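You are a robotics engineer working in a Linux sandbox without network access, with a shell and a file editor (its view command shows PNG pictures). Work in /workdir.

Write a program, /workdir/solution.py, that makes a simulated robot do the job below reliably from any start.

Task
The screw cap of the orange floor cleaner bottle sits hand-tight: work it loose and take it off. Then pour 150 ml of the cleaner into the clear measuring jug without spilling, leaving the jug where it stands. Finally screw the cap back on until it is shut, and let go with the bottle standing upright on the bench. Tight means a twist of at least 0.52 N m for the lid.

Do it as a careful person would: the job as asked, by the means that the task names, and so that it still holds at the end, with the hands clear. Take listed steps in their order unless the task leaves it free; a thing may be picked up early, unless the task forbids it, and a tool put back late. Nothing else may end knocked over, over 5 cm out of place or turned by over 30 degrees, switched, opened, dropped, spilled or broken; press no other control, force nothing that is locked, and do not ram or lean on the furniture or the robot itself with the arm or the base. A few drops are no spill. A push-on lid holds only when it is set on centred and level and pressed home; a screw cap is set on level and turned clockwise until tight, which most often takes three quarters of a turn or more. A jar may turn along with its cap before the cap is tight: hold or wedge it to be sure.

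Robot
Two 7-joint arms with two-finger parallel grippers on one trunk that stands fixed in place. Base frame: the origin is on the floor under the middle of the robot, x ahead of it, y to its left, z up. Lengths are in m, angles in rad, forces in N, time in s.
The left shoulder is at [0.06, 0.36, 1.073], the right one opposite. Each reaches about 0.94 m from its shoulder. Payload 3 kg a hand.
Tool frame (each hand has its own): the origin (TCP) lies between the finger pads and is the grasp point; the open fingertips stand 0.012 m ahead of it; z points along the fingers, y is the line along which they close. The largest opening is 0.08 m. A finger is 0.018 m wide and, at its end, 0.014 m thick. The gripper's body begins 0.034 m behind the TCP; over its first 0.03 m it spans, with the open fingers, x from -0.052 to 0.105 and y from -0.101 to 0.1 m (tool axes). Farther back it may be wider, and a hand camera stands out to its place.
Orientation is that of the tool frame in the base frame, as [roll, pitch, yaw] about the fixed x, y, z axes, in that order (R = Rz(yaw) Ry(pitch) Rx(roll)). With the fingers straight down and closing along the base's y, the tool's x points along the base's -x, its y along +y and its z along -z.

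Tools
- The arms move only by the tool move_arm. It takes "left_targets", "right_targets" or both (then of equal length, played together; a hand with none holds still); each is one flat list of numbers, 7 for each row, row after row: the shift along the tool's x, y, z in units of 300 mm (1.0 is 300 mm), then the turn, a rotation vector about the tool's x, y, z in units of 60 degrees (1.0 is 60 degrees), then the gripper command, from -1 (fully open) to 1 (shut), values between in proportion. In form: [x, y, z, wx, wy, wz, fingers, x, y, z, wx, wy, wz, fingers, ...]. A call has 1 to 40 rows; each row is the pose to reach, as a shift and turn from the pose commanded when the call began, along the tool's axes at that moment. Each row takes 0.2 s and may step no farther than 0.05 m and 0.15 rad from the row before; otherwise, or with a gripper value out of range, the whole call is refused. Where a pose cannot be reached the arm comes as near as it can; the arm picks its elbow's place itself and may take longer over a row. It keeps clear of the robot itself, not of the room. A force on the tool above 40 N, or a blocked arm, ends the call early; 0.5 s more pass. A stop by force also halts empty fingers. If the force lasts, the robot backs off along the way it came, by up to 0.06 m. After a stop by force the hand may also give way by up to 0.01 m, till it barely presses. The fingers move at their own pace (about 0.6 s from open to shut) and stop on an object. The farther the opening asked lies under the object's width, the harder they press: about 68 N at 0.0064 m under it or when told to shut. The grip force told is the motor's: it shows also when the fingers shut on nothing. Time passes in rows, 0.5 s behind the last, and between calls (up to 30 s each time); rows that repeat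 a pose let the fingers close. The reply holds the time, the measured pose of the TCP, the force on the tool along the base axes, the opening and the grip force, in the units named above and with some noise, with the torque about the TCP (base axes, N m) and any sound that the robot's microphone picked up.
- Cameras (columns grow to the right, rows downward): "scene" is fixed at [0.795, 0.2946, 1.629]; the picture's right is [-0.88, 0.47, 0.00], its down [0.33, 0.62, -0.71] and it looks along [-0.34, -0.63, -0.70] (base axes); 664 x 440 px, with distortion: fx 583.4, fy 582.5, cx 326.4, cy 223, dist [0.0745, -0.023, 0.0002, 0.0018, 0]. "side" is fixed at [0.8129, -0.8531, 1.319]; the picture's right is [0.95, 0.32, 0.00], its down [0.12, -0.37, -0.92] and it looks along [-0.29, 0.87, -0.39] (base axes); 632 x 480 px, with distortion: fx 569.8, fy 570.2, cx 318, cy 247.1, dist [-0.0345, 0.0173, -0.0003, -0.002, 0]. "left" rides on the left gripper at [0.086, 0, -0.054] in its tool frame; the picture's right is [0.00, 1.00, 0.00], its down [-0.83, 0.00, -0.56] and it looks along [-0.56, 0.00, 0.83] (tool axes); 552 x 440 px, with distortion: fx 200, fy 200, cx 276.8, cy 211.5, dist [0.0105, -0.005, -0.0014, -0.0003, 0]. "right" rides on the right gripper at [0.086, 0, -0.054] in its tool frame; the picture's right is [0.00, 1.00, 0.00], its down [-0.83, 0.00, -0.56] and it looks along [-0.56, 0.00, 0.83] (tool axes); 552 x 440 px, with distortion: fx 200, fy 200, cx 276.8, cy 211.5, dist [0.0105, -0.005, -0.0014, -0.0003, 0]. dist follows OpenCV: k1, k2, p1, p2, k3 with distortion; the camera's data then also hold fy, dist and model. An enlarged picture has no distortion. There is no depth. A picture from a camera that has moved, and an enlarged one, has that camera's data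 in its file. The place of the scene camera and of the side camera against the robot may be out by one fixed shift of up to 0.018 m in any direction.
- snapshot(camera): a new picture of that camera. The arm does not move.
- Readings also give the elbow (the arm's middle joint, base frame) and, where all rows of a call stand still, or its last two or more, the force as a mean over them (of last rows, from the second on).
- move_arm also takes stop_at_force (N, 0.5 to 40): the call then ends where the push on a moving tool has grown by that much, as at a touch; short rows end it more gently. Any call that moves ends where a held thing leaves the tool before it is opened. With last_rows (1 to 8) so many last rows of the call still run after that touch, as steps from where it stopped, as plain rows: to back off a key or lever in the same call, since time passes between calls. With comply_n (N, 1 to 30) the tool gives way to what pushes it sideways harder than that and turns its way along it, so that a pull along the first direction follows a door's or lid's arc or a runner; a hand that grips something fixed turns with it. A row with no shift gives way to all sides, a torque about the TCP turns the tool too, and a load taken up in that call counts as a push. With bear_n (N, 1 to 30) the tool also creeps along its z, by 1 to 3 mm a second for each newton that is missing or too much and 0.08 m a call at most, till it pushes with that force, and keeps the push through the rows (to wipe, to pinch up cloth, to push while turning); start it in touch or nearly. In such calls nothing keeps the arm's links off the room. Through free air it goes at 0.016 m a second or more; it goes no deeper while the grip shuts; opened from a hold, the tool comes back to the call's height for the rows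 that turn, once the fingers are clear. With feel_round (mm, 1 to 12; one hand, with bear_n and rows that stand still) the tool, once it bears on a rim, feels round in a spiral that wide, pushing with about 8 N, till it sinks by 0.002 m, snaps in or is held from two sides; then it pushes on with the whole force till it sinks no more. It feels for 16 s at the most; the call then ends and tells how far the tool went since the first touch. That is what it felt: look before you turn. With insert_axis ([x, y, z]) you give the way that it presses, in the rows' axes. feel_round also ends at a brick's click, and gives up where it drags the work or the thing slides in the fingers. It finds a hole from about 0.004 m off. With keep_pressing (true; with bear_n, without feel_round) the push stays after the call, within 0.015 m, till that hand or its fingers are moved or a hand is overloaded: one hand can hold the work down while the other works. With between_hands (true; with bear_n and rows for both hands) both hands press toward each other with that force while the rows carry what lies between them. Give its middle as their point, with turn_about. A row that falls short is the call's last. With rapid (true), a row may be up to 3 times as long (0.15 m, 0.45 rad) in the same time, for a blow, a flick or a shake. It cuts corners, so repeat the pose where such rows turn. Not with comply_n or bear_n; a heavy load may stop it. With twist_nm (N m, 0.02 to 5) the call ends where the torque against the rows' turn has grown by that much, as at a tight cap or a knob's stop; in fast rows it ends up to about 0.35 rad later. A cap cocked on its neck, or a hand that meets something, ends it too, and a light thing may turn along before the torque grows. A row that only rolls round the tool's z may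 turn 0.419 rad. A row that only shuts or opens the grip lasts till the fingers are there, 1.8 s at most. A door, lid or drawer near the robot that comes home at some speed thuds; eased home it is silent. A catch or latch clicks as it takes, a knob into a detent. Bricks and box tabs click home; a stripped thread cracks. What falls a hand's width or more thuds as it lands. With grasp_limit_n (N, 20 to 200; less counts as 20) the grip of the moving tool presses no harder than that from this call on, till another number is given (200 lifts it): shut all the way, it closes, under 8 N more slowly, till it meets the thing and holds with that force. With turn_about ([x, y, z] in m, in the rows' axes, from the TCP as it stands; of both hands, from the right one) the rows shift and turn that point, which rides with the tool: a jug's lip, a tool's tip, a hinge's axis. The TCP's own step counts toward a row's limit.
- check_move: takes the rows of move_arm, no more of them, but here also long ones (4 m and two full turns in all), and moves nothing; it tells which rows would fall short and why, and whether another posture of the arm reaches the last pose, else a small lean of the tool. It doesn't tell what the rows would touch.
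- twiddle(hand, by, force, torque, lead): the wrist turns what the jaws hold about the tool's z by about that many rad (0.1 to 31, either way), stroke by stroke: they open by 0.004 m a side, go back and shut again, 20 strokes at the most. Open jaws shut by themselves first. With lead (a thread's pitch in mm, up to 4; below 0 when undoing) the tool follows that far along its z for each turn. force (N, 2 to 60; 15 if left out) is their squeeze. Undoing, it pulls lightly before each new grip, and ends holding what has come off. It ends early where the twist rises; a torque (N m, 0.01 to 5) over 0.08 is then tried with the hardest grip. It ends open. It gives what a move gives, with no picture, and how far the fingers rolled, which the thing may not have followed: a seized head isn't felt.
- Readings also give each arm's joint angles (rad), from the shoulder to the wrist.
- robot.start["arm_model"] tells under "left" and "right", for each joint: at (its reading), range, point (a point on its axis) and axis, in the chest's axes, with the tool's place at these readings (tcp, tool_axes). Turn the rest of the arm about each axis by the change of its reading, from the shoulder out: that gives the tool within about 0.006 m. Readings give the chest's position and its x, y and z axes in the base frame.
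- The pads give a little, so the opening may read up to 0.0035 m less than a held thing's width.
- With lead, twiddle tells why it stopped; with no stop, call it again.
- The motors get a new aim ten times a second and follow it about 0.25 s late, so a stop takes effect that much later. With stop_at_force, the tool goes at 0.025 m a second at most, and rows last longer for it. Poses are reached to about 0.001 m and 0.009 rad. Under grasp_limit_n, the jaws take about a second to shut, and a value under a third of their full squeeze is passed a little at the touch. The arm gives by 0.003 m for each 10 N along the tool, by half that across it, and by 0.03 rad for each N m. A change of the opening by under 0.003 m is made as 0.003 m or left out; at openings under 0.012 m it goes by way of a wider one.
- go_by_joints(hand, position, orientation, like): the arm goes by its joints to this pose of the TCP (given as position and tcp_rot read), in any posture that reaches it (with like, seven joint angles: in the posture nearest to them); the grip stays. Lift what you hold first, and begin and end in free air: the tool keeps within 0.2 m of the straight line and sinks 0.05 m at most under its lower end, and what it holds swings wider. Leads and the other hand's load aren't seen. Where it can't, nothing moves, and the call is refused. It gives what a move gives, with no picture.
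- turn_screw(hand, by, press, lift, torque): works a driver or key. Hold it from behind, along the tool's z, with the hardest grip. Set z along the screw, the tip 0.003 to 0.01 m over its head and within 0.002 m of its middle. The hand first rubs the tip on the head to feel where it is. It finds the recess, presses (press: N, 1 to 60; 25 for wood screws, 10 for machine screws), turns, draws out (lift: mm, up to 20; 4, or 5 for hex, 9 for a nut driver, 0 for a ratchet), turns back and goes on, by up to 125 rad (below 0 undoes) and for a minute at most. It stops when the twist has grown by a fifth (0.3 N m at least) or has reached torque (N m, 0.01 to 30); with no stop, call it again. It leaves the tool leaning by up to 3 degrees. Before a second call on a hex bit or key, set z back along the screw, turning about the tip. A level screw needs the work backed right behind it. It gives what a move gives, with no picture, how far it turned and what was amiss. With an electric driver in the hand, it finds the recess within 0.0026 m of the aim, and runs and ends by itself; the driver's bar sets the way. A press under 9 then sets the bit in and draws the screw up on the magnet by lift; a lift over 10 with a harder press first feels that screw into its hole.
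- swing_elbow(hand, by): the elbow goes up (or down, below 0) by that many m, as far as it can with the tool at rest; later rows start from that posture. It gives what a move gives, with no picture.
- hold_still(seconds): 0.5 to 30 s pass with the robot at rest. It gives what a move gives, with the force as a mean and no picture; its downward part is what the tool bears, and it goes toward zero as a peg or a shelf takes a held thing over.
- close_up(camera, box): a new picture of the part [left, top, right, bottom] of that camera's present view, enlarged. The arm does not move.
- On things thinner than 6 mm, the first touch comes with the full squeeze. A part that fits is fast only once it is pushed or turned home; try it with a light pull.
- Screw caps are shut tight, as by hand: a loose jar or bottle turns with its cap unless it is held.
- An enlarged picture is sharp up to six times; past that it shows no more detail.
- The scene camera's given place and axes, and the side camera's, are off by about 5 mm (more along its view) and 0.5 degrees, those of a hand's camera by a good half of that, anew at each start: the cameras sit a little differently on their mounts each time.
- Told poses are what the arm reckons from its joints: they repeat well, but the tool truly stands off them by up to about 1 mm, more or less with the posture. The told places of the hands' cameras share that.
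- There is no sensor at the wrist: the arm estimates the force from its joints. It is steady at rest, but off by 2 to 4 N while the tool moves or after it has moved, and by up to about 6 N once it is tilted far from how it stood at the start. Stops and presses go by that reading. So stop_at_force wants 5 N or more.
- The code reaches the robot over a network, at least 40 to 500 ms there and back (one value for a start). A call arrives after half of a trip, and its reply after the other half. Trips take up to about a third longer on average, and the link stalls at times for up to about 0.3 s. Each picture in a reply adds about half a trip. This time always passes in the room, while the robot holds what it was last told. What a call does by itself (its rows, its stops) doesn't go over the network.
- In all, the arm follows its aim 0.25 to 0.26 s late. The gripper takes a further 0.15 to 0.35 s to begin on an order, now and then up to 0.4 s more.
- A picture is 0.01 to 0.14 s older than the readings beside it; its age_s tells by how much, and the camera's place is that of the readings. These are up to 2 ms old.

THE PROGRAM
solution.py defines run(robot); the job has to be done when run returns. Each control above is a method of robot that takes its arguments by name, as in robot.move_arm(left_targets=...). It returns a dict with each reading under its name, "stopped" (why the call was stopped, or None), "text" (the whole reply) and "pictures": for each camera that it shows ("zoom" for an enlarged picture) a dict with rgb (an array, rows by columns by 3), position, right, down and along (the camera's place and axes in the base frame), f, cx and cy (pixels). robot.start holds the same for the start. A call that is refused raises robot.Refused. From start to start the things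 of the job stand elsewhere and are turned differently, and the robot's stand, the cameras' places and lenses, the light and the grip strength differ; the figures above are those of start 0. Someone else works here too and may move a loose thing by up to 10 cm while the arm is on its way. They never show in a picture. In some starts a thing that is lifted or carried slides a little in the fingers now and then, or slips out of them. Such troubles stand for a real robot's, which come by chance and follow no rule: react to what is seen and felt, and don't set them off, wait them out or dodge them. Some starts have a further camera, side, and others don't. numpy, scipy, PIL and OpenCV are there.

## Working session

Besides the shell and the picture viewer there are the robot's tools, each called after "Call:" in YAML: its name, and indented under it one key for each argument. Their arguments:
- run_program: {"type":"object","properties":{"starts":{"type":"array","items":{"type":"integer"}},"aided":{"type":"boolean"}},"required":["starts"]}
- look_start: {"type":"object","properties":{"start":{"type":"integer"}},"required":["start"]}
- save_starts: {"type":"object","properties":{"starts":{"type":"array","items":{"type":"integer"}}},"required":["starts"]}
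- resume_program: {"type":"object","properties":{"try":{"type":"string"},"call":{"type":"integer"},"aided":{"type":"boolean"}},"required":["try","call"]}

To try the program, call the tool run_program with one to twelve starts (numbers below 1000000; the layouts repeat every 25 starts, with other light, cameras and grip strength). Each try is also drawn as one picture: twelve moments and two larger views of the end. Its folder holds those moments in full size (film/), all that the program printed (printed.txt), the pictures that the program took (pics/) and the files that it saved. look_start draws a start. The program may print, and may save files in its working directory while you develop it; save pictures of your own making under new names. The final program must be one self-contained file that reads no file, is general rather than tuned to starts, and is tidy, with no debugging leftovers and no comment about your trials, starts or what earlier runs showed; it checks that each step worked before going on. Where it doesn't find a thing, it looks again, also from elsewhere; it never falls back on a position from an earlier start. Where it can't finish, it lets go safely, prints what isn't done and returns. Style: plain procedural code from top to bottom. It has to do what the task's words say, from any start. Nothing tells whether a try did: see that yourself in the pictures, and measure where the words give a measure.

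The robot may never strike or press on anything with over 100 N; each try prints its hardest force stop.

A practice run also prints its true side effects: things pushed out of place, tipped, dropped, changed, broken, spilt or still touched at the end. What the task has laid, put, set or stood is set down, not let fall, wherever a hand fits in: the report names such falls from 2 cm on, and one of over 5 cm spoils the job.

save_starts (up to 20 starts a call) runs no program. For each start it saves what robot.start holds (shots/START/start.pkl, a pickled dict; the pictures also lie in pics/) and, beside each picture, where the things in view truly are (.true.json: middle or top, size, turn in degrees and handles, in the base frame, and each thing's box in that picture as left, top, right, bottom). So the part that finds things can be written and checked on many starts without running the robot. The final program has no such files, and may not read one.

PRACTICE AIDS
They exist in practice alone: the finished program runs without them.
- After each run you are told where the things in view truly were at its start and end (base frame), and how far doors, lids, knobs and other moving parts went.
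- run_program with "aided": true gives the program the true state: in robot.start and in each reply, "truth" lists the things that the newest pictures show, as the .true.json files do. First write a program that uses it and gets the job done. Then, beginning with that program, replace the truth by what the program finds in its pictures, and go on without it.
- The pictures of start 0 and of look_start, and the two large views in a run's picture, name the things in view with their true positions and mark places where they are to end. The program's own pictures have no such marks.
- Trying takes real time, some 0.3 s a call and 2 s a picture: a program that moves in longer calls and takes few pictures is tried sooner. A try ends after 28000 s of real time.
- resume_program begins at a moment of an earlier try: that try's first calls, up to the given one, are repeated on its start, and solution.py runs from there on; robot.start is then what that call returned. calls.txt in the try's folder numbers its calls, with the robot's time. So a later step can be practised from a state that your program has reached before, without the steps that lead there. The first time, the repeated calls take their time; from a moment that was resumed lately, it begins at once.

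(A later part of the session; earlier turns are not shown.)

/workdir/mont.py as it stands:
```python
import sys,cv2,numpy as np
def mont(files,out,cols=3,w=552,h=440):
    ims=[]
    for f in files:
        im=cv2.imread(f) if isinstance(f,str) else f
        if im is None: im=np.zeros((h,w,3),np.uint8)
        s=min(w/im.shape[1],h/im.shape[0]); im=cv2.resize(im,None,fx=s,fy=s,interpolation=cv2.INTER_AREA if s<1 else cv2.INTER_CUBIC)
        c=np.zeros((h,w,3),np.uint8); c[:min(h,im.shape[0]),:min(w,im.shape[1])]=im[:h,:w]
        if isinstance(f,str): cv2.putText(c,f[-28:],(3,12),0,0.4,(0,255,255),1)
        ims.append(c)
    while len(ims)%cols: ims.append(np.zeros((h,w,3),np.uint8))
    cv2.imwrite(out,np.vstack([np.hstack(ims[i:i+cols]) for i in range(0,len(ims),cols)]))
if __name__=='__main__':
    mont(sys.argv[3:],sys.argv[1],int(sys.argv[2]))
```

View /workdir/m065.png

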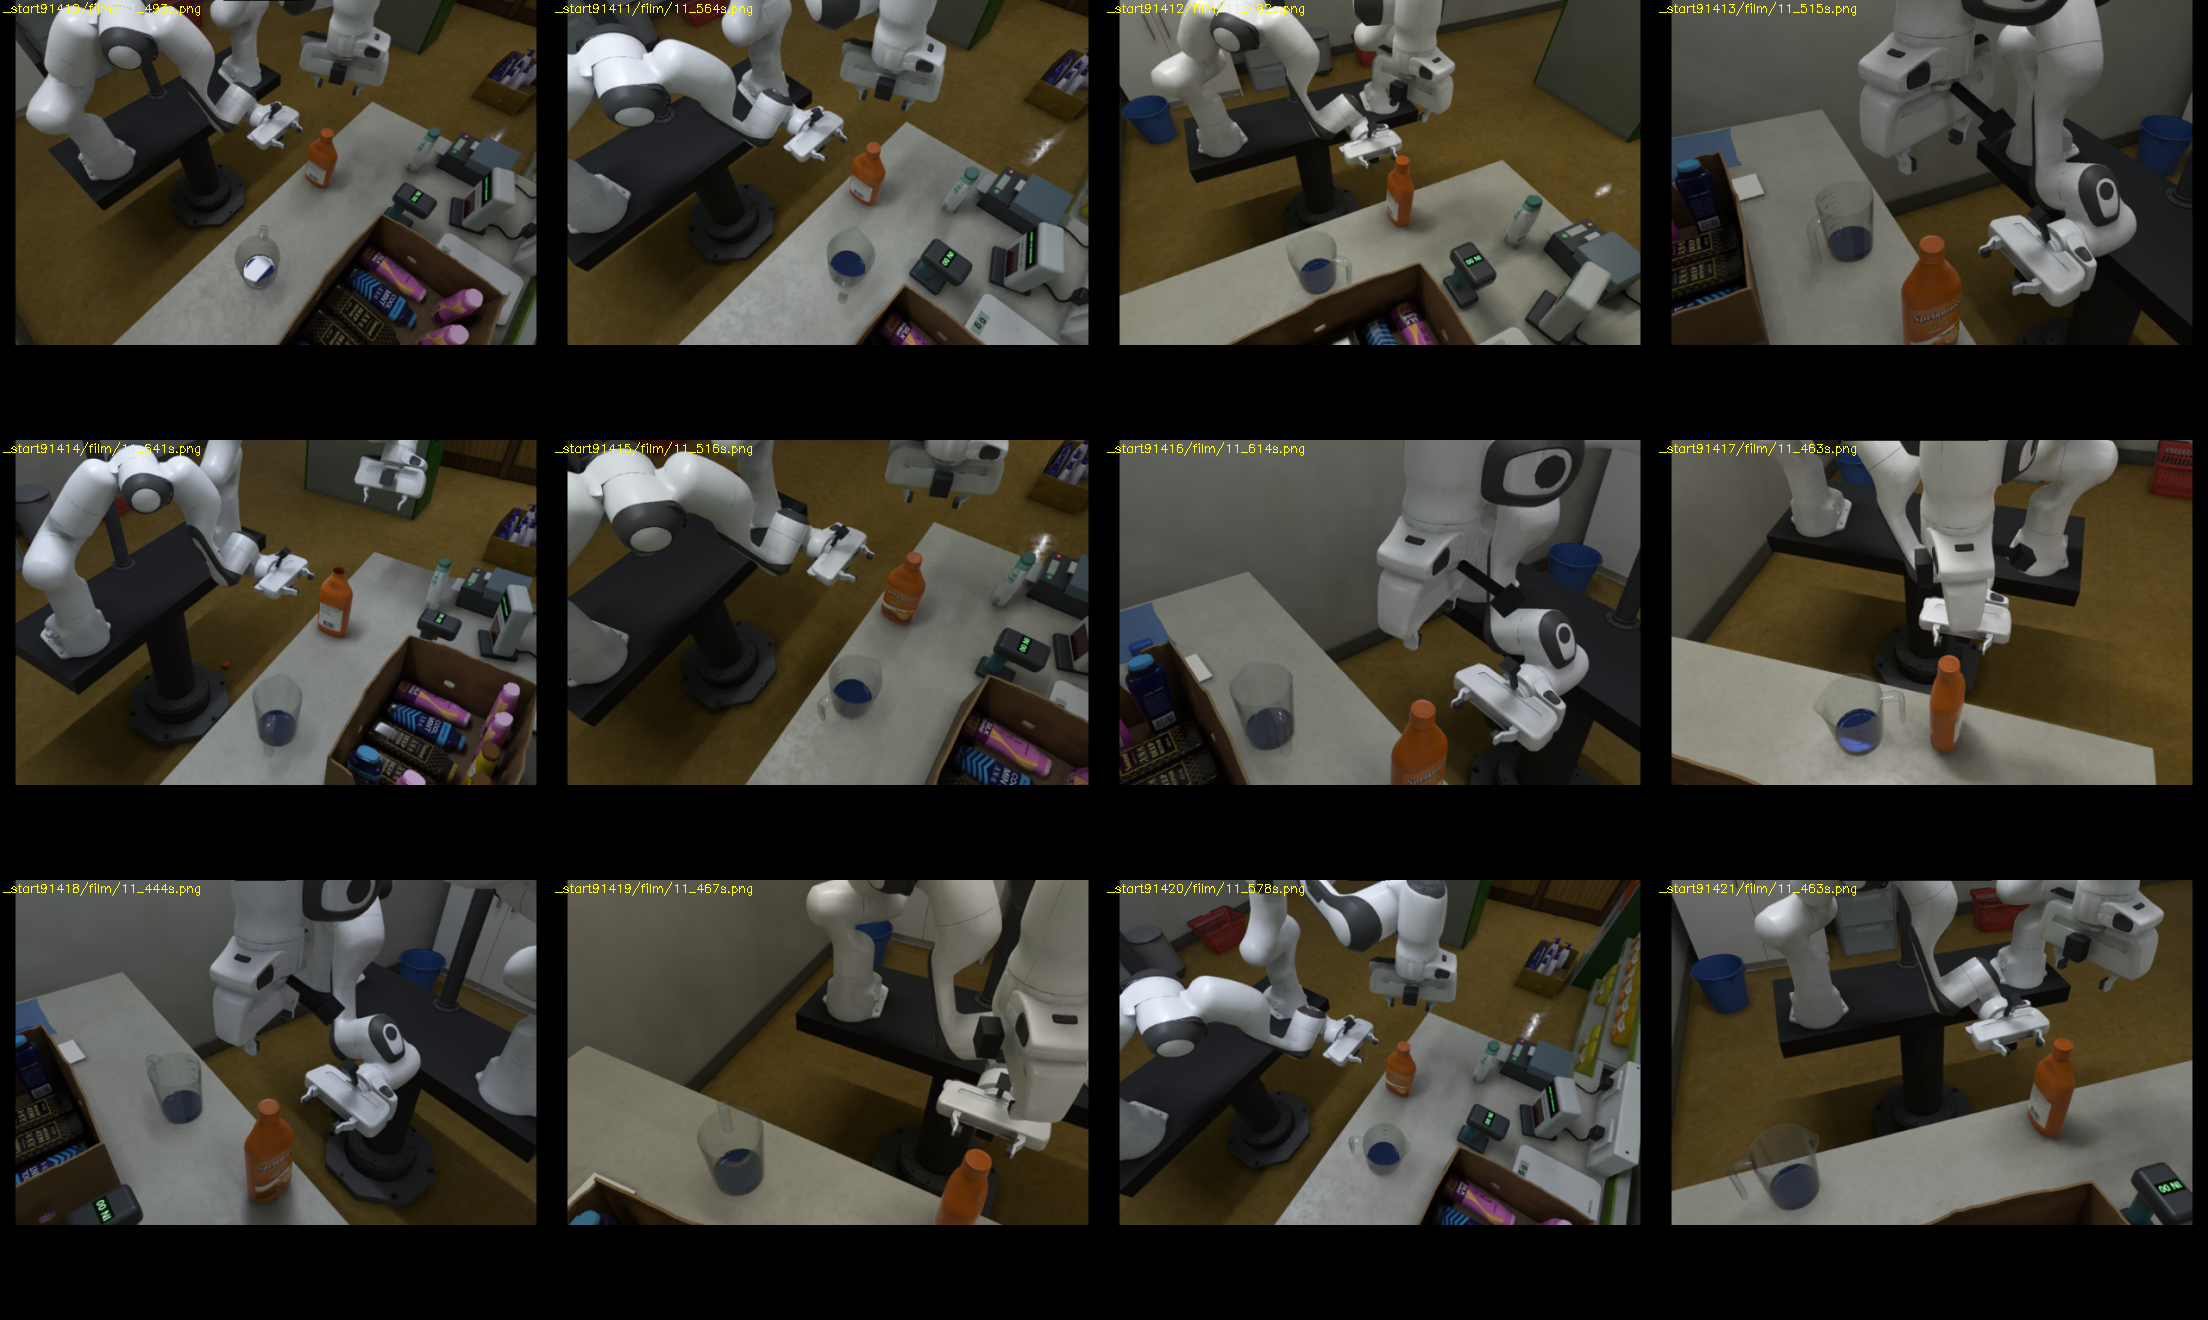

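Call:
run_program:
  starts: [27022,27023,27024,27025,27026,27027,27028,27029,27030,27031,27032,27033]

```text
start 27022: the program ran to its end; ended at 522 s after 343 calls; force stops 0; side effects: none; picture: runs/070_start27022/film.png
truly, at the start (base frame, m): floor cleaner bottle middle [0.815, 0.435, 0.884], turned -61.0 degrees; measuring jug middle [0.804, -0.216, 0.832], turned 118.0 degrees; lid middle [0.815, 0.435, 0.999], turned -61.0 degrees
truly, at the end (base frame, m): floor cleaner bottle middle [0.689, 0.099, 0.884], turned 1.0 degrees; measuring jug middle [0.804, -0.216, 0.832], turned 118.0 degrees; lid middle [0.689, 0.099, 1.0], turned -90.0 degrees; returned shampoo flip lid middle [0.915, 0.335, 0.945], turned to -0.0 degrees (shut 0.0, open 150.0); hand scanner middle [0.99, 0.09, 0.844], turned 90.0 degrees; scanner trigger middle [0.992, 0.09, 0.866], slid to -0.0 (shut 0.0, open 0.005); returned shampoo bottle middle [0.915, 0.335, 0.85], turned -90.0 degrees
truly, parts that move: returned shampoo flip lid turns from 0 (shut) to 150 (open) degrees: -0 at the start, -0 to -0 on the way, -0 at the end; print key slides from 0 (shut) to 2 (open) mm: -0 at the start, -0 to -0 on the way, -0 at the end; printer power key slides from 0 (shut) to 2 (open) mm: -0 at the start, -0 to -0 on the way, -0 at the end; printer lid turns from 0 (shut) to 105 (open) degrees: -0 at the start, -0 to -0 on the way, -0 at the end; scanner trigger slides from 0 (shut) to 5 (open) mm: -0 at the start, -0 to -0 on the way, -0 at the end; blue shampoo flip lid turns from 0 (shut) to 150 (open) degrees: -0 at the start, -0 to -0 on the way, -0 at the end; pink shampoo flip lid turns from 0 (shut) to 150 (open) degrees: -0 at the start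, -0 to -0 on the way, -0 at the end
The jug holds 147 ml.
Done.

start 27023: the program ran to its end; ended at 627 s after 332 calls; force stops 0; side effects: none; picture: runs/070_start27023/film.png
truly, at the start (base frame, m): floor cleaner bottle middle [0.828, 0.136, 0.884], turned 44.0 degrees; measuring jug middle [0.727, -0.283, 0.832], turned 59.0 degrees; lid middle [0.828, 0.136, 0.999], turned 44.0 degrees; returned shampoo flip lid middle [0.915, 0.385, 0.945], turned to -0.0 degrees (shut 0.0, open 150.0)
truly, at the end (base frame, m): floor cleaner bottle middle [0.689, 0.1, 0.884], turned -1.0 degrees; measuring jug middle [0.727, -0.283, 0.832], turned 59.0 degrees; lid middle [0.689, 0.1, 1.0], turned -86.0 degrees; returned shampoo flip lid middle [0.915, 0.385, 0.945], turned to -0.0 degrees (shut 0.0, open 150.0); hand scanner middle [0.99, 0.14, 0.844], turned 90.0 degrees; scanner trigger middle [0.992, 0.14, 0.866], slid to -0.0 (shut 0.0, open 0.005)
truly, parts that move: returned shampoo flip lid turns from 0 (shut) to 150 (open) degrees: -0 at the start, -0 to -0 on the way, -0 at the end; scanner trigger slides from 0 (shut) to 5 (open) mm: -0 at the start, -0 to -0 on the way, -0 at the end; print key slides from 0 (shut) to 2 (open) mm: -0 at the start, -0 to -0 on the way, -0 at the end; pink shampoo flip lid turns from 0 (shut) to 150 (open) degrees: -0 at the start, -0 to -0 on the way, -0 at the end; pink shampoo flip lid turns from 0 (shut) to 150 (open) degrees: -0 at the start, -0 to -0 on the way, -0 at the end; pink shampoo flip lid turns from 0 (shut) to 150 (open) degrees: 0 at the start, 0 to 0 on the way, 0 at the end; printer power key slides from 0 (shut) to 2 (open) mm: -0 at the start, -0 to -0 on the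 way, -0 at the end; printer lid turns from 0 (shut) to 105 (open) degrees: -0 at the start, -0 to -0 on the way, -0 at the end
The jug holds 148 ml.
Done.

start 27024: the program ran to its end; ended at 594 s after 305 calls; force stops 0; side effects: none; picture: runs/070_start27024/film.png
truly, at the start (base frame, m): floor cleaner bottle middle [0.665, 0.121, 0.884], turned 176.0 degrees; measuring jug middle [0.805, -0.289, 0.832], turned -130.0 degrees; lid middle [0.665, 0.121, 0.999], turned 176.0 degrees
truly, at the end (base frame, m): floor cleaner bottle middle [0.686, 0.101, 0.884], turned -178.0 degrees; measuring jug middle [0.805, -0.289, 0.832], turned -130.0 degrees; lid middle [0.686, 0.101, 0.999], turned 53.0 degrees; returned shampoo flip lid middle [0.915, 0.385, 0.945], turned to -0.0 degrees (shut 0.0, open 150.0); hand scanner middle [0.99, 0.14, 0.844], turned 90.0 degrees; scanner trigger middle [0.992, 0.14, 0.866], slid to -0.0 (shut 0.0, open 0.005)
truly, parts that move: returned shampoo flip lid turns from 0 (shut) to 150 (open) degrees: -0 at the start, -0 to -0 on the way, -0 at the end; scanner trigger slides from 0 (shut) to 5 (open) mm: -0 at the start, -0 to -0 on the way, -0 at the end; printer lid turns from 0 (shut) to 105 (open) degrees: -0 at the start, -0 to -0 on the way, -0 at the end; blue shampoo flip lid turns from 0 (shut) to 150 (open) degrees: -0 at the start, -0 to -0 on the way, -0 at the end; pink shampoo flip lid turns from 0 (shut) to 150 (open) degrees: -0 at the start, -0 to -0 on the way, -0 at the end; check scale tare button slides from 0 (shut) to 2 (open) mm: -0 at the start, -0 to -0 on the way, -0 at the end; print key slides from 0 (shut) to 2 (open) mm: -0 at the start, -0 to -0 on the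 way, -0 at the end
The jug holds 150 ml.
Done.

start 27025: the program ran to its end; ended at 591 s after 314 calls; force stops 0; side effects: none; picture: runs/070_start27025/film.png
truly, at the start (base frame, m): floor cleaner bottle middle [0.676, -0.081, 0.884], turned 177.0 degrees; measuring jug middle [0.711, -0.26, 0.832], turned 107.0 degrees; lid middle [0.676, -0.081, 0.999], turned 177.0 degrees; returned shampoo flip lid middle [0.915, 0.335, 0.945], turned to -0.0 degrees (shut 0.0, open 150.0)
truly, at the end (base frame, m): floor cleaner bottle middle [0.691, 0.101, 0.884], turned -179.0 degrees; measuring jug middle [0.711, -0.26, 0.832], turned 107.0 degrees; lid middle [0.691, 0.101, 1.0], turned -112.0 degrees; returned shampoo flip lid middle [0.915, 0.335, 0.945], turned to -0.0 degrees (shut 0.0, open 150.0); hand scanner middle [0.99, 0.09, 0.844], turned 90.0 degrees; returned shampoo bottle middle [0.915, 0.335, 0.85], turned -90.0 degrees
truly, parts that move: returned shampoo flip lid turns from 0 (shut) to 150 (open) degrees: -0 at the start, -0 to -0 on the way, -0 at the end; print key slides from 0 (shut) to 2 (open) mm: -0 at the start, -0 to -0 on the way, -0 at the end; printer lid turns from 0 (shut) to 105 (open) degrees: -0 at the start, -0 to -0 on the way, -0 at the end; scanner trigger slides from 0 (shut) to 5 (open) mm: -0 at the start, -0 to -0 on the way, -0 at the end; blue shampoo flip lid turns from 0 (shut) to 150 (open) degrees: -0 at the start, -0 to -0 on the way, -0 at the end; printer power key slides from 0 (shut) to 2 (open) mm: -0 at the start, -0 to -0 on the way, -0 at the end
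The jug holds 147 ml.
Done.

start 27026: the program ran to its end; ended at 504 s after 320 calls; force stops 0; side effects: none; picture: runs/070_start27026/film.png
truly, at the start (base frame, m): floor cleaner bottle middle [0.789, 0.212, 0.884], turned 7.0 degrees; measuring jug middle [0.659, -0.28, 0.832], turned -105.0 degrees; lid middle [0.789, 0.212, 0.999], turned 7.0 degrees; blue shampoo flip lid middle [0.96, -0.373, 0.95], turned to -0.0 degrees (shut 0.0, open 150.0)
truly, at the end (base frame, m): floor cleaner bottle middle [0.641, 0.1, 0.884], turned 0.0 degrees; measuring jug middle [0.659, -0.28, 0.832], turned -105.0 degrees; lid middle [0.641, 0.1, 0.999], turned -90.0 degrees; returned shampoo flip lid middle [0.865, 0.385, 0.945], turned to -0.0 degrees (shut 0.0, open 150.0); hand scanner middle [0.94, 0.14, 0.844], turned 90.0 degrees
truly, parts that move: blue shampoo flip lid turns from 0 (shut) to 150 (open) degrees: -0 at the start, -0 to -0 on the way, -0 at the end; returned shampoo flip lid turns from 0 (shut) to 150 (open) degrees: -0 at the start, -0 to -0 on the way, -0 at the end; print key slides from 0 (shut) to 2 (open) mm: -0 at the start, -0 to -0 on the way, -0 at the end; printer power key slides from 0 (shut) to 2 (open) mm: -0 at the start, -0 to -0 on the way, -0 at the end; printer lid turns from 0 (shut) to 105 (open) degrees: -0 at the start, -0 to -0 on the way, -0 at the end; pink shampoo flip lid turns from 0 (shut) to 150 (open) degrees: -0 at the start, -0 to -0 on the way, -0 at the end; pink shampoo flip lid turns from 0 (shut) to 150 (open) degrees: 0 at the start, 0 to 0 on the way, 0 at the end; pink shampoo flip lid turns from 0 (shut) to 150 (open) degrees: -0 at the start, -0 to -0 on the way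, -0 at the end
The jug holds 149 ml.
Done.

start 27027: the program ran to its end; ended at 511 s after 336 calls; force stops 0; side effects: none; picture: runs/070_start27027/film.png
truly, at the start (base frame, m): floor cleaner bottle middle [0.891, -0.023, 0.884], turned 134.0 degrees; measuring jug middle [0.745, -0.229, 0.832], turned 166.0 degrees; lid middle [0.891, -0.023, 0.999], turned 134.0 degrees; returned shampoo flip lid middle [0.965, 0.385, 0.945], turned to -0.0 degrees (shut 0.0, open 150.0)
truly, at the end (base frame, m): floor cleaner bottle middle [0.739, 0.1, 0.884], turned -180.0 degrees; measuring jug middle [0.745, -0.229, 0.832], turned 166.0 degrees; lid middle [0.739, 0.1, 0.999], turned 87.0 degrees; returned shampoo flip lid middle [0.965, 0.385, 0.945], turned to -0.0 degrees (shut 0.0, open 150.0); hand scanner middle [1.04, 0.14, 0.844], turned 90.0 degrees; scanner trigger middle [1.042, 0.14, 0.866], slid to -0.0 (shut 0.0, open 0.005)
truly, parts that move: returned shampoo flip lid turns from 0 (shut) to 150 (open) degrees: -0 at the start, -0 to -0 on the way, -0 at the end; scanner trigger slides from 0 (shut) to 5 (open) mm: -0 at the start, -0 to -0 on the way, -0 at the end; pink shampoo flip lid turns from 0 (shut) to 150 (open) degrees: -0 at the start, -0 to -0 on the way, -0 at the end; pink shampoo flip lid turns from 0 (shut) to 150 (open) degrees: -0 at the start, -0 to -0 on the way, -0 at the end; blue shampoo flip lid turns from 0 (shut) to 150 (open) degrees: -0 at the start, -0 to -0 on the way, -0 at the end; check scale tare button slides from 0 (shut) to 2 (open) mm: -0 at the start, -0 to -0 on the way, -0 at the end; pink shampoo flip lid turns from 0 (shut) to 150 (open) degrees: -0 at the start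, -0 to -0 on the way, -0 at the end; print key slides from 0 (shut) to 2 (open) mm: -0 at the start, -0 to -0 on the way, -0 at the end
The jug holds 151 ml.
Done.

start 27028: the program ran to its end; ended at 516 s after 305 calls; force stops 0; side effects: none; picture: runs/070_start27028/film.png
truly, at the start (base frame, m): floor cleaner bottle middle [0.74, 0.146, 0.884], turned -13.0 degrees; measuring jug middle [0.78, -0.276, 0.832], turned 177.0 degrees; lid middle [0.74, 0.146, 0.999], turned -13.0 degrees; returned shampoo flip lid middle [0.915, 0.435, 0.945], turned to -0.0 degrees (shut 0.0, open 150.0)
truly, at the end (base frame, m): floor cleaner bottle middle [0.692, 0.1, 0.884], turned 0.0 degrees; measuring jug middle [0.78, -0.276, 0.832], turned 177.0 degrees; lid middle [0.692, 0.1, 1.0], turned -98.0 degrees; hand scanner middle [0.99, 0.19, 0.844], turned 90.0 degrees
truly, parts that move: returned shampoo flip lid turns from 0 (shut) to 150 (open) degrees: -0 at the start, -0 to -0 on the way, -0 at the end; print key slides from 0 (shut) to 2 (open) mm: -0 at the start, -0 to -0 on the way, -0 at the end; printer lid turns from 0 (shut) to 105 (open) degrees: -0 at the start, -0 to -0 on the way, -0 at the end; blue shampoo flip lid turns from 0 (shut) to 150 (open) degrees: -0 at the start, -0 to -0 on the way, -0 at the end; pink shampoo flip lid turns from 0 (shut) to 150 (open) degrees: -0 at the start, -0 to -0 on the way, -0 at the end
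The jug holds 150 ml.
Done.

start 27029: the program ran to its end; ended at 468 s after 306 calls; force stops 0; side effects: none; picture: runs/070_start27029/film.png
truly, at the start (base frame, m): floor cleaner bottle middle [0.823, 0.145, 0.884], turned 25.0 degrees; measuring jug middle [0.798, -0.183, 0.832], turned -66.0 degrees; lid middle [0.823, 0.145, 0.999], turned 25.0 degrees
truly, at the end (base frame, m): floor cleaner bottle middle [0.692, 0.13, 0.884], turned -1.0 degrees; measuring jug middle [0.798, -0.183, 0.832], turned -66.0 degrees; lid middle [0.692, 0.13, 1.0], turned -85.0 degrees; returned shampoo flip lid middle [0.915, 0.385, 0.945], turned to -0.0 degrees (shut 0.0, open 150.0); hand scanner middle [0.99, 0.14, 0.844], turned 90.0 degrees; scanner trigger middle [0.992, 0.14, 0.866], slid to -0.0 (shut 0.0, open 0.005); returned shampoo bottle middle [0.915, 0.385, 0.85], turned -90.0 degrees
truly, parts that move: returned shampoo flip lid turns from 0 (shut) to 150 (open) degrees: -0 at the start, -0 to -0 on the way, -0 at the end; scanner trigger slides from 0 (shut) to 5 (open) mm: -0 at the start, -0 to -0 on the way, -0 at the end; print key slides from 0 (shut) to 2 (open) mm: -0 at the start, -0 to -0 on the way, -0 at the end; check scale tare button slides from 0 (shut) to 2 (open) mm: -0 at the start, -0 to -0 on the way, -0 at the end; pink shampoo flip lid turns from 0 (shut) to 150 (open) degrees: -0 at the start, -0 to -0 on the way, -0 at the end; pink shampoo flip lid turns from 0 (shut) to 150 (open) degrees: 0 at the start, 0 to 0 on the way, 0 at the end; printer lid turns from 0 (shut) to 105 (open) degrees: -0 at the start, -0 to -0 on the way, -0 at the end; blue shampoo flip lid turns from 0 (shut) to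 150 (open) degrees: -0 at the start, -0 to -0 on the way, -0 at the end
The jug holds 148 ml.
Done.

start 27030: the program ran to its end; ended at 564 s after 333 calls; force stops 0; side effects: none; picture: runs/070_start27030/film.png
truly, at the start (base frame, m): floor cleaner bottle middle [0.724, -0.037, 0.884], turned 110.0 degrees; measuring jug middle [0.835, -0.227, 0.832], turned -5.0 degrees; lid middle [0.724, -0.037, 0.999], turned 110.0 degrees
truly, at the end (base frame, m): floor cleaner bottle middle [0.737, 0.099, 0.884], turned 179.0 degrees; measuring jug middle [0.835, -0.227, 0.832], turned -5.0 degrees; lid middle [0.737, 0.099, 1.0], turned 91.0 degrees; returned shampoo flip lid middle [0.965, 0.385, 0.945], turned to -0.0 degrees (shut 0.0, open 150.0); hand scanner middle [1.04, 0.14, 0.844], turned 90.0 degrees; scanner trigger middle [1.042, 0.14, 0.866], slid to -0.0 (shut 0.0, open 0.005)
truly, parts that move: scanner trigger slides from 0 (shut) to 5 (open) mm: -0 at the start, -0 to -0 on the way, -0 at the end; returned shampoo flip lid turns from 0 (shut) to 150 (open) degrees: -0 at the start, -0 to -0 on the way, -0 at the end; printer lid turns from 0 (shut) to 105 (open) degrees: -0 at the start, -0 to -0 on the way, -0 at the end; blue shampoo flip lid turns from 0 (shut) to 150 (open) degrees: -0 at the start, -0 to -0 on the way, -0 at the end; pink shampoo flip lid turns from 0 (shut) to 150 (open) degrees: -0 at the start, -0 to -0 on the way, -0 at the end; print key slides from 0 (shut) to 2 (open) mm: -0 at the start, -0 to -0 on the way, -0 at the end
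The jug holds 150 ml.
Done.

start 27031: the program ran to its end; ended at 631 s after 321 calls; force stops 0; side effects: none; picture: runs/070_start27031/film.png
truly, at the start (base frame, m): floor cleaner bottle middle [0.668, 0.162, 0.884], turned -67.0 degrees; measuring jug middle [0.776, -0.172, 0.832], turned -107.0 degrees; lid middle [0.668, 0.162, 0.999], turned -67.0 degrees; returned shampoo flip lid middle [0.915, 0.385, 0.945], turned to -0.0 degrees (shut 0.0, open 150.0)
truly, at the end (base frame, m): floor cleaner bottle middle [0.69, 0.143, 0.884], turned 0.0 degrees; measuring jug middle [0.776, -0.172, 0.832], turned -107.0 degrees; lid middle [0.69, 0.143, 1.0], turned -93.0 degrees; returned shampoo flip lid middle [0.915, 0.385, 0.945], turned to -0.0 degrees (shut 0.0, open 150.0); hand scanner middle [0.99, 0.14, 0.844], turned 90.0 degrees; scanner trigger middle [0.992, 0.14, 0.866], slid to -0.0 (shut 0.0, open 0.005); returned shampoo bottle middle [0.915, 0.385, 0.85], turned -90.0 degrees
truly, parts that move: returned shampoo flip lid turns from 0 (shut) to 150 (open) degrees: -0 at the start, -0 to -0 on the way, -0 at the end; scanner trigger slides from 0 (shut) to 5 (open) mm: -0 at the start, -0 to -0 on the way, -0 at the end; print key slides from 0 (shut) to 2 (open) mm: -0 at the start, -0 to -0 on the way, -0 at the end; printer power key slides from 0 (shut) to 2 (open) mm: -0 at the start, -0 to -0 on the way, -0 at the end; printer lid turns from 0 (shut) to 105 (open) degrees: -0 at the start, -0 to -0 on the way, -0 at the end; blue shampoo flip lid turns from 0 (shut) to 150 (open) degrees: -0 at the start, -0 to -0 on the way, -0 at the end; pink shampoo flip lid turns from 0 (shut) to 150 (open) degrees: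 -0 at the start, -0 to -0 on the way, -0 at the end; check scale tare button slides from 0 (shut) to 2 (open) mm: -0 at the start, -0 to -0 on the way, -0 at the end
The jug holds 149 ml.
Done.

start 27032: the program ran to its end; ended at 514 s after 316 calls; force stops 0; side effects: none; picture: runs/070_start27032/film.png
truly, at the start (base frame, m): floor cleaner bottle middle [0.806, 0.156, 0.884], turned -170.0 degrees; measuring jug middle [0.743, -0.092, 0.832], turned -143.0 degrees; lid middle [0.806, 0.156, 0.999], turned -170.0 degrees
truly, at the end (base frame, m): floor cleaner bottle middle [0.685, 0.218, 0.884], turned -179.0 degrees; measuring jug middle [0.743, -0.092, 0.832], turned -143.0 degrees; lid middle [0.685, 0.218, 0.999], turned 83.0 degrees; returned shampoo flip lid middle [0.915, 0.385, 0.945], turned to -0.0 degrees (shut 0.0, open 150.0); returned shampoo bottle middle [0.915, 0.385, 0.85], turned -90.0 degrees; hand scanner middle [0.99, 0.14, 0.844], turned 90.0 degrees; scanner trigger middle [0.992, 0.14, 0.866], slid to -0.0 (shut 0.0, open 0.005)
truly, parts that move: returned shampoo flip lid turns from 0 (shut) to 150 (open) degrees: -0 at the start, -0 to -0 on the way, -0 at the end; scanner trigger slides from 0 (shut) to 5 (open) mm: -0 at the start, -0 to -0 on the way, -0 at the end; print key slides from 0 (shut) to 2 (open) mm: -0 at the start, -0 to -0 on the way, -0 at the end; pink shampoo flip lid turns from 0 (shut) to 150 (open) degrees: 0 at the start, 0 to 0 on the way, 0 at the end; pink shampoo flip lid turns from 0 (shut) to 150 (open) degrees: -0 at the start, -0 to -0 on the way, -0 at the end; printer lid turns from 0 (shut) to 105 (open) degrees: -0 at the start, -0 to -0 on the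 way, -0 at the end; blue shampoo flip lid turns from 0 (shut) to 150 (open) degrees: -0 at the start, -0 to -0 on the way, -0 at the end; printer power key slides from 0 (shut) to 2 (open) mm: -0 at the start, -0 to -0 on the way, -0 at the end
The jug holds 147 ml.
Done.

start 27033: the program ran to its end; ended at 607 s after 316 calls; force stops 0; side effects: none; picture: runs/070_start27033/film.png
truly, at the start (base frame, m): floor cleaner bottle middle [0.655, 0.32, 0.884], turned -121.0 degrees; measuring jug middle [0.634, -0.225, 0.832], turned -172.0 degrees; lid middle [0.655, 0.32, 0.999], turned -121.0 degrees
truly, at the end (base frame, m): floor cleaner bottle middle [0.639, 0.1, 0.884], turned -179.0 degrees; measuring jug middle [0.634, -0.225, 0.832], turned -172.0 degrees; lid middle [0.639, 0.1, 1.0], turned -106.0 degrees; hand scanner middle [0.94, 0.19, 0.844], turned 90.0 degrees
truly, parts that move: blue shampoo flip lid turns from 0 (shut) to 150 (open) degrees: -0 at the start, -0 to -0 on the way, -0 at the end; returned shampoo flip lid turns from 0 (shut) to 150 (open) degrees: -0 at the start, -0 to -0 on the way, -0 at the end; print key slides from 0 (shut) to 2 (open) mm: -0 at the start, -0 to -0 on the way, -0 at the end; printer power key slides from 0 (shut) to 2 (open) mm: -0 at the start, -0 to -0 on the way, -0 at the end; printer lid turns from 0 (shut) to 105 (open) degrees: -0 at the start, -0 to -0 on the way, -0 at the end
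The jug holds 150 ml.
Done.
```

```bash
cd /workdir && python3 mont.py m070.png 4 $(for d in runs/070_start*; do ls $d/film/11_*; done); python3 mont.py m064.png 4 $(for d in runs/064_start*; do ls $d/film/11_*; done); head -5 runs/070_start27022/calls.txt; for d in runs/064_start* runs/065_start* runs/070_start*; do echo $d "twiddles $(grep -c twiddle $d/calls.txt) lost $(grep -c 'left the tool' $d/calls.txt) thud $(grep -ci thud $d/calls.txt) calls $(wc -l < $d/calls.txt)"; done; cmp solution.py final_v5.txt && echo final
```

```text
1 2.2 s move_arm
2 2.4 s snapshot
3 5.2 s move_arm
4 5.3 s snapshot
5 5.5 s close_up
runs/064_start80123 twiddles 2 lost 0 thud 0 calls 320
runs/064_start80124 twiddles 2 lost 0 thud 0 calls 316
runs/064_start80125 twiddles 2 lost 0 thud 0 calls 305
runs/064_start80126 twiddles 2 lost 0 thud 0 calls 318
runs/064_start80127 twiddles 2 lost 0 thud 0 calls 368
runs/064_start80128 twiddles 2 lost 0 thud 0 calls 314
runs/064_start80129 twiddles 2 lost 0 thud 0 calls 414
runs/064_start80130 twiddles 2 lost 0 thud 0 calls 328
runs/064_start80131 twiddles 2 lost 0 thud 0 calls 308
runs/064_start80132 twiddles 2 lost 0 thud 0 calls 307
runs/064_start80133 twiddles 2 lost 0 thud 0 calls 303
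runs/064_start80134 twiddles 2 lost 0 thud 0 calls 326
runs/065_start91410 twiddles 2 lost 0 thud 0 calls 309
runs/065_start91411 twiddles 2 lost 0 thud 0 calls 340
runs/065_start91412 twiddles 2 lost 0 thud 0 calls 314
runs/065_start91413 twiddles 2 lost 0 thud 0 calls 297
runs/065_start91414 twiddles 1 lost 0 thud 0 calls 397
runs/065_start91415 twiddles 2 lost 0 thud 0 calls 308
runs/065_start91416 twiddles 2 lost 0 thud 0 calls 378
runs/065_start91417 twiddles 2 lost 0 thud 0 calls 296
runs/065_start91418 twiddles 2 lost 0 thud 0 calls 308
runs/065_start91419 twiddles 2 lost 0 thud 0 calls 320
runs/065_start91420 twiddles 2 lost 0 thud 0 calls 324
runs/065_start91421 twiddles 2 lost 0 thud 0 calls 297
runs/070_start27022 twiddles 2 lost 0 thud 0 calls 343
runs/070_start27023 twiddles 2 lost 0 thud 0 calls 332
runs/070_start27024 twiddles 2 lost 0 thud 0 calls 305
runs/070_start27025 twiddles 2 lost 0 thud 0 calls 314
runs/070_start27026 twiddles 2 lost 0 thud 0 calls 320
runs/070_start27027 twiddles 2 lost 0 thud 0 calls 336
runs/070_start27028 twiddles 2 lost 0 thud 0 calls 305
runs/070_start27029 twiddles 2 lost 0 thud 0 calls 306
runs/070_start27030 twiddles 2 lost 0 thud 0 calls 333
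runs/070_start27031 twiddles 2 lost 0 thud 0 calls 321
runs/070_start27032 twiddles 2 lost 0 thud 0 calls 316
runs/070_start27033 twiddles 2 lost 0 thud 0 calls 316
final
```

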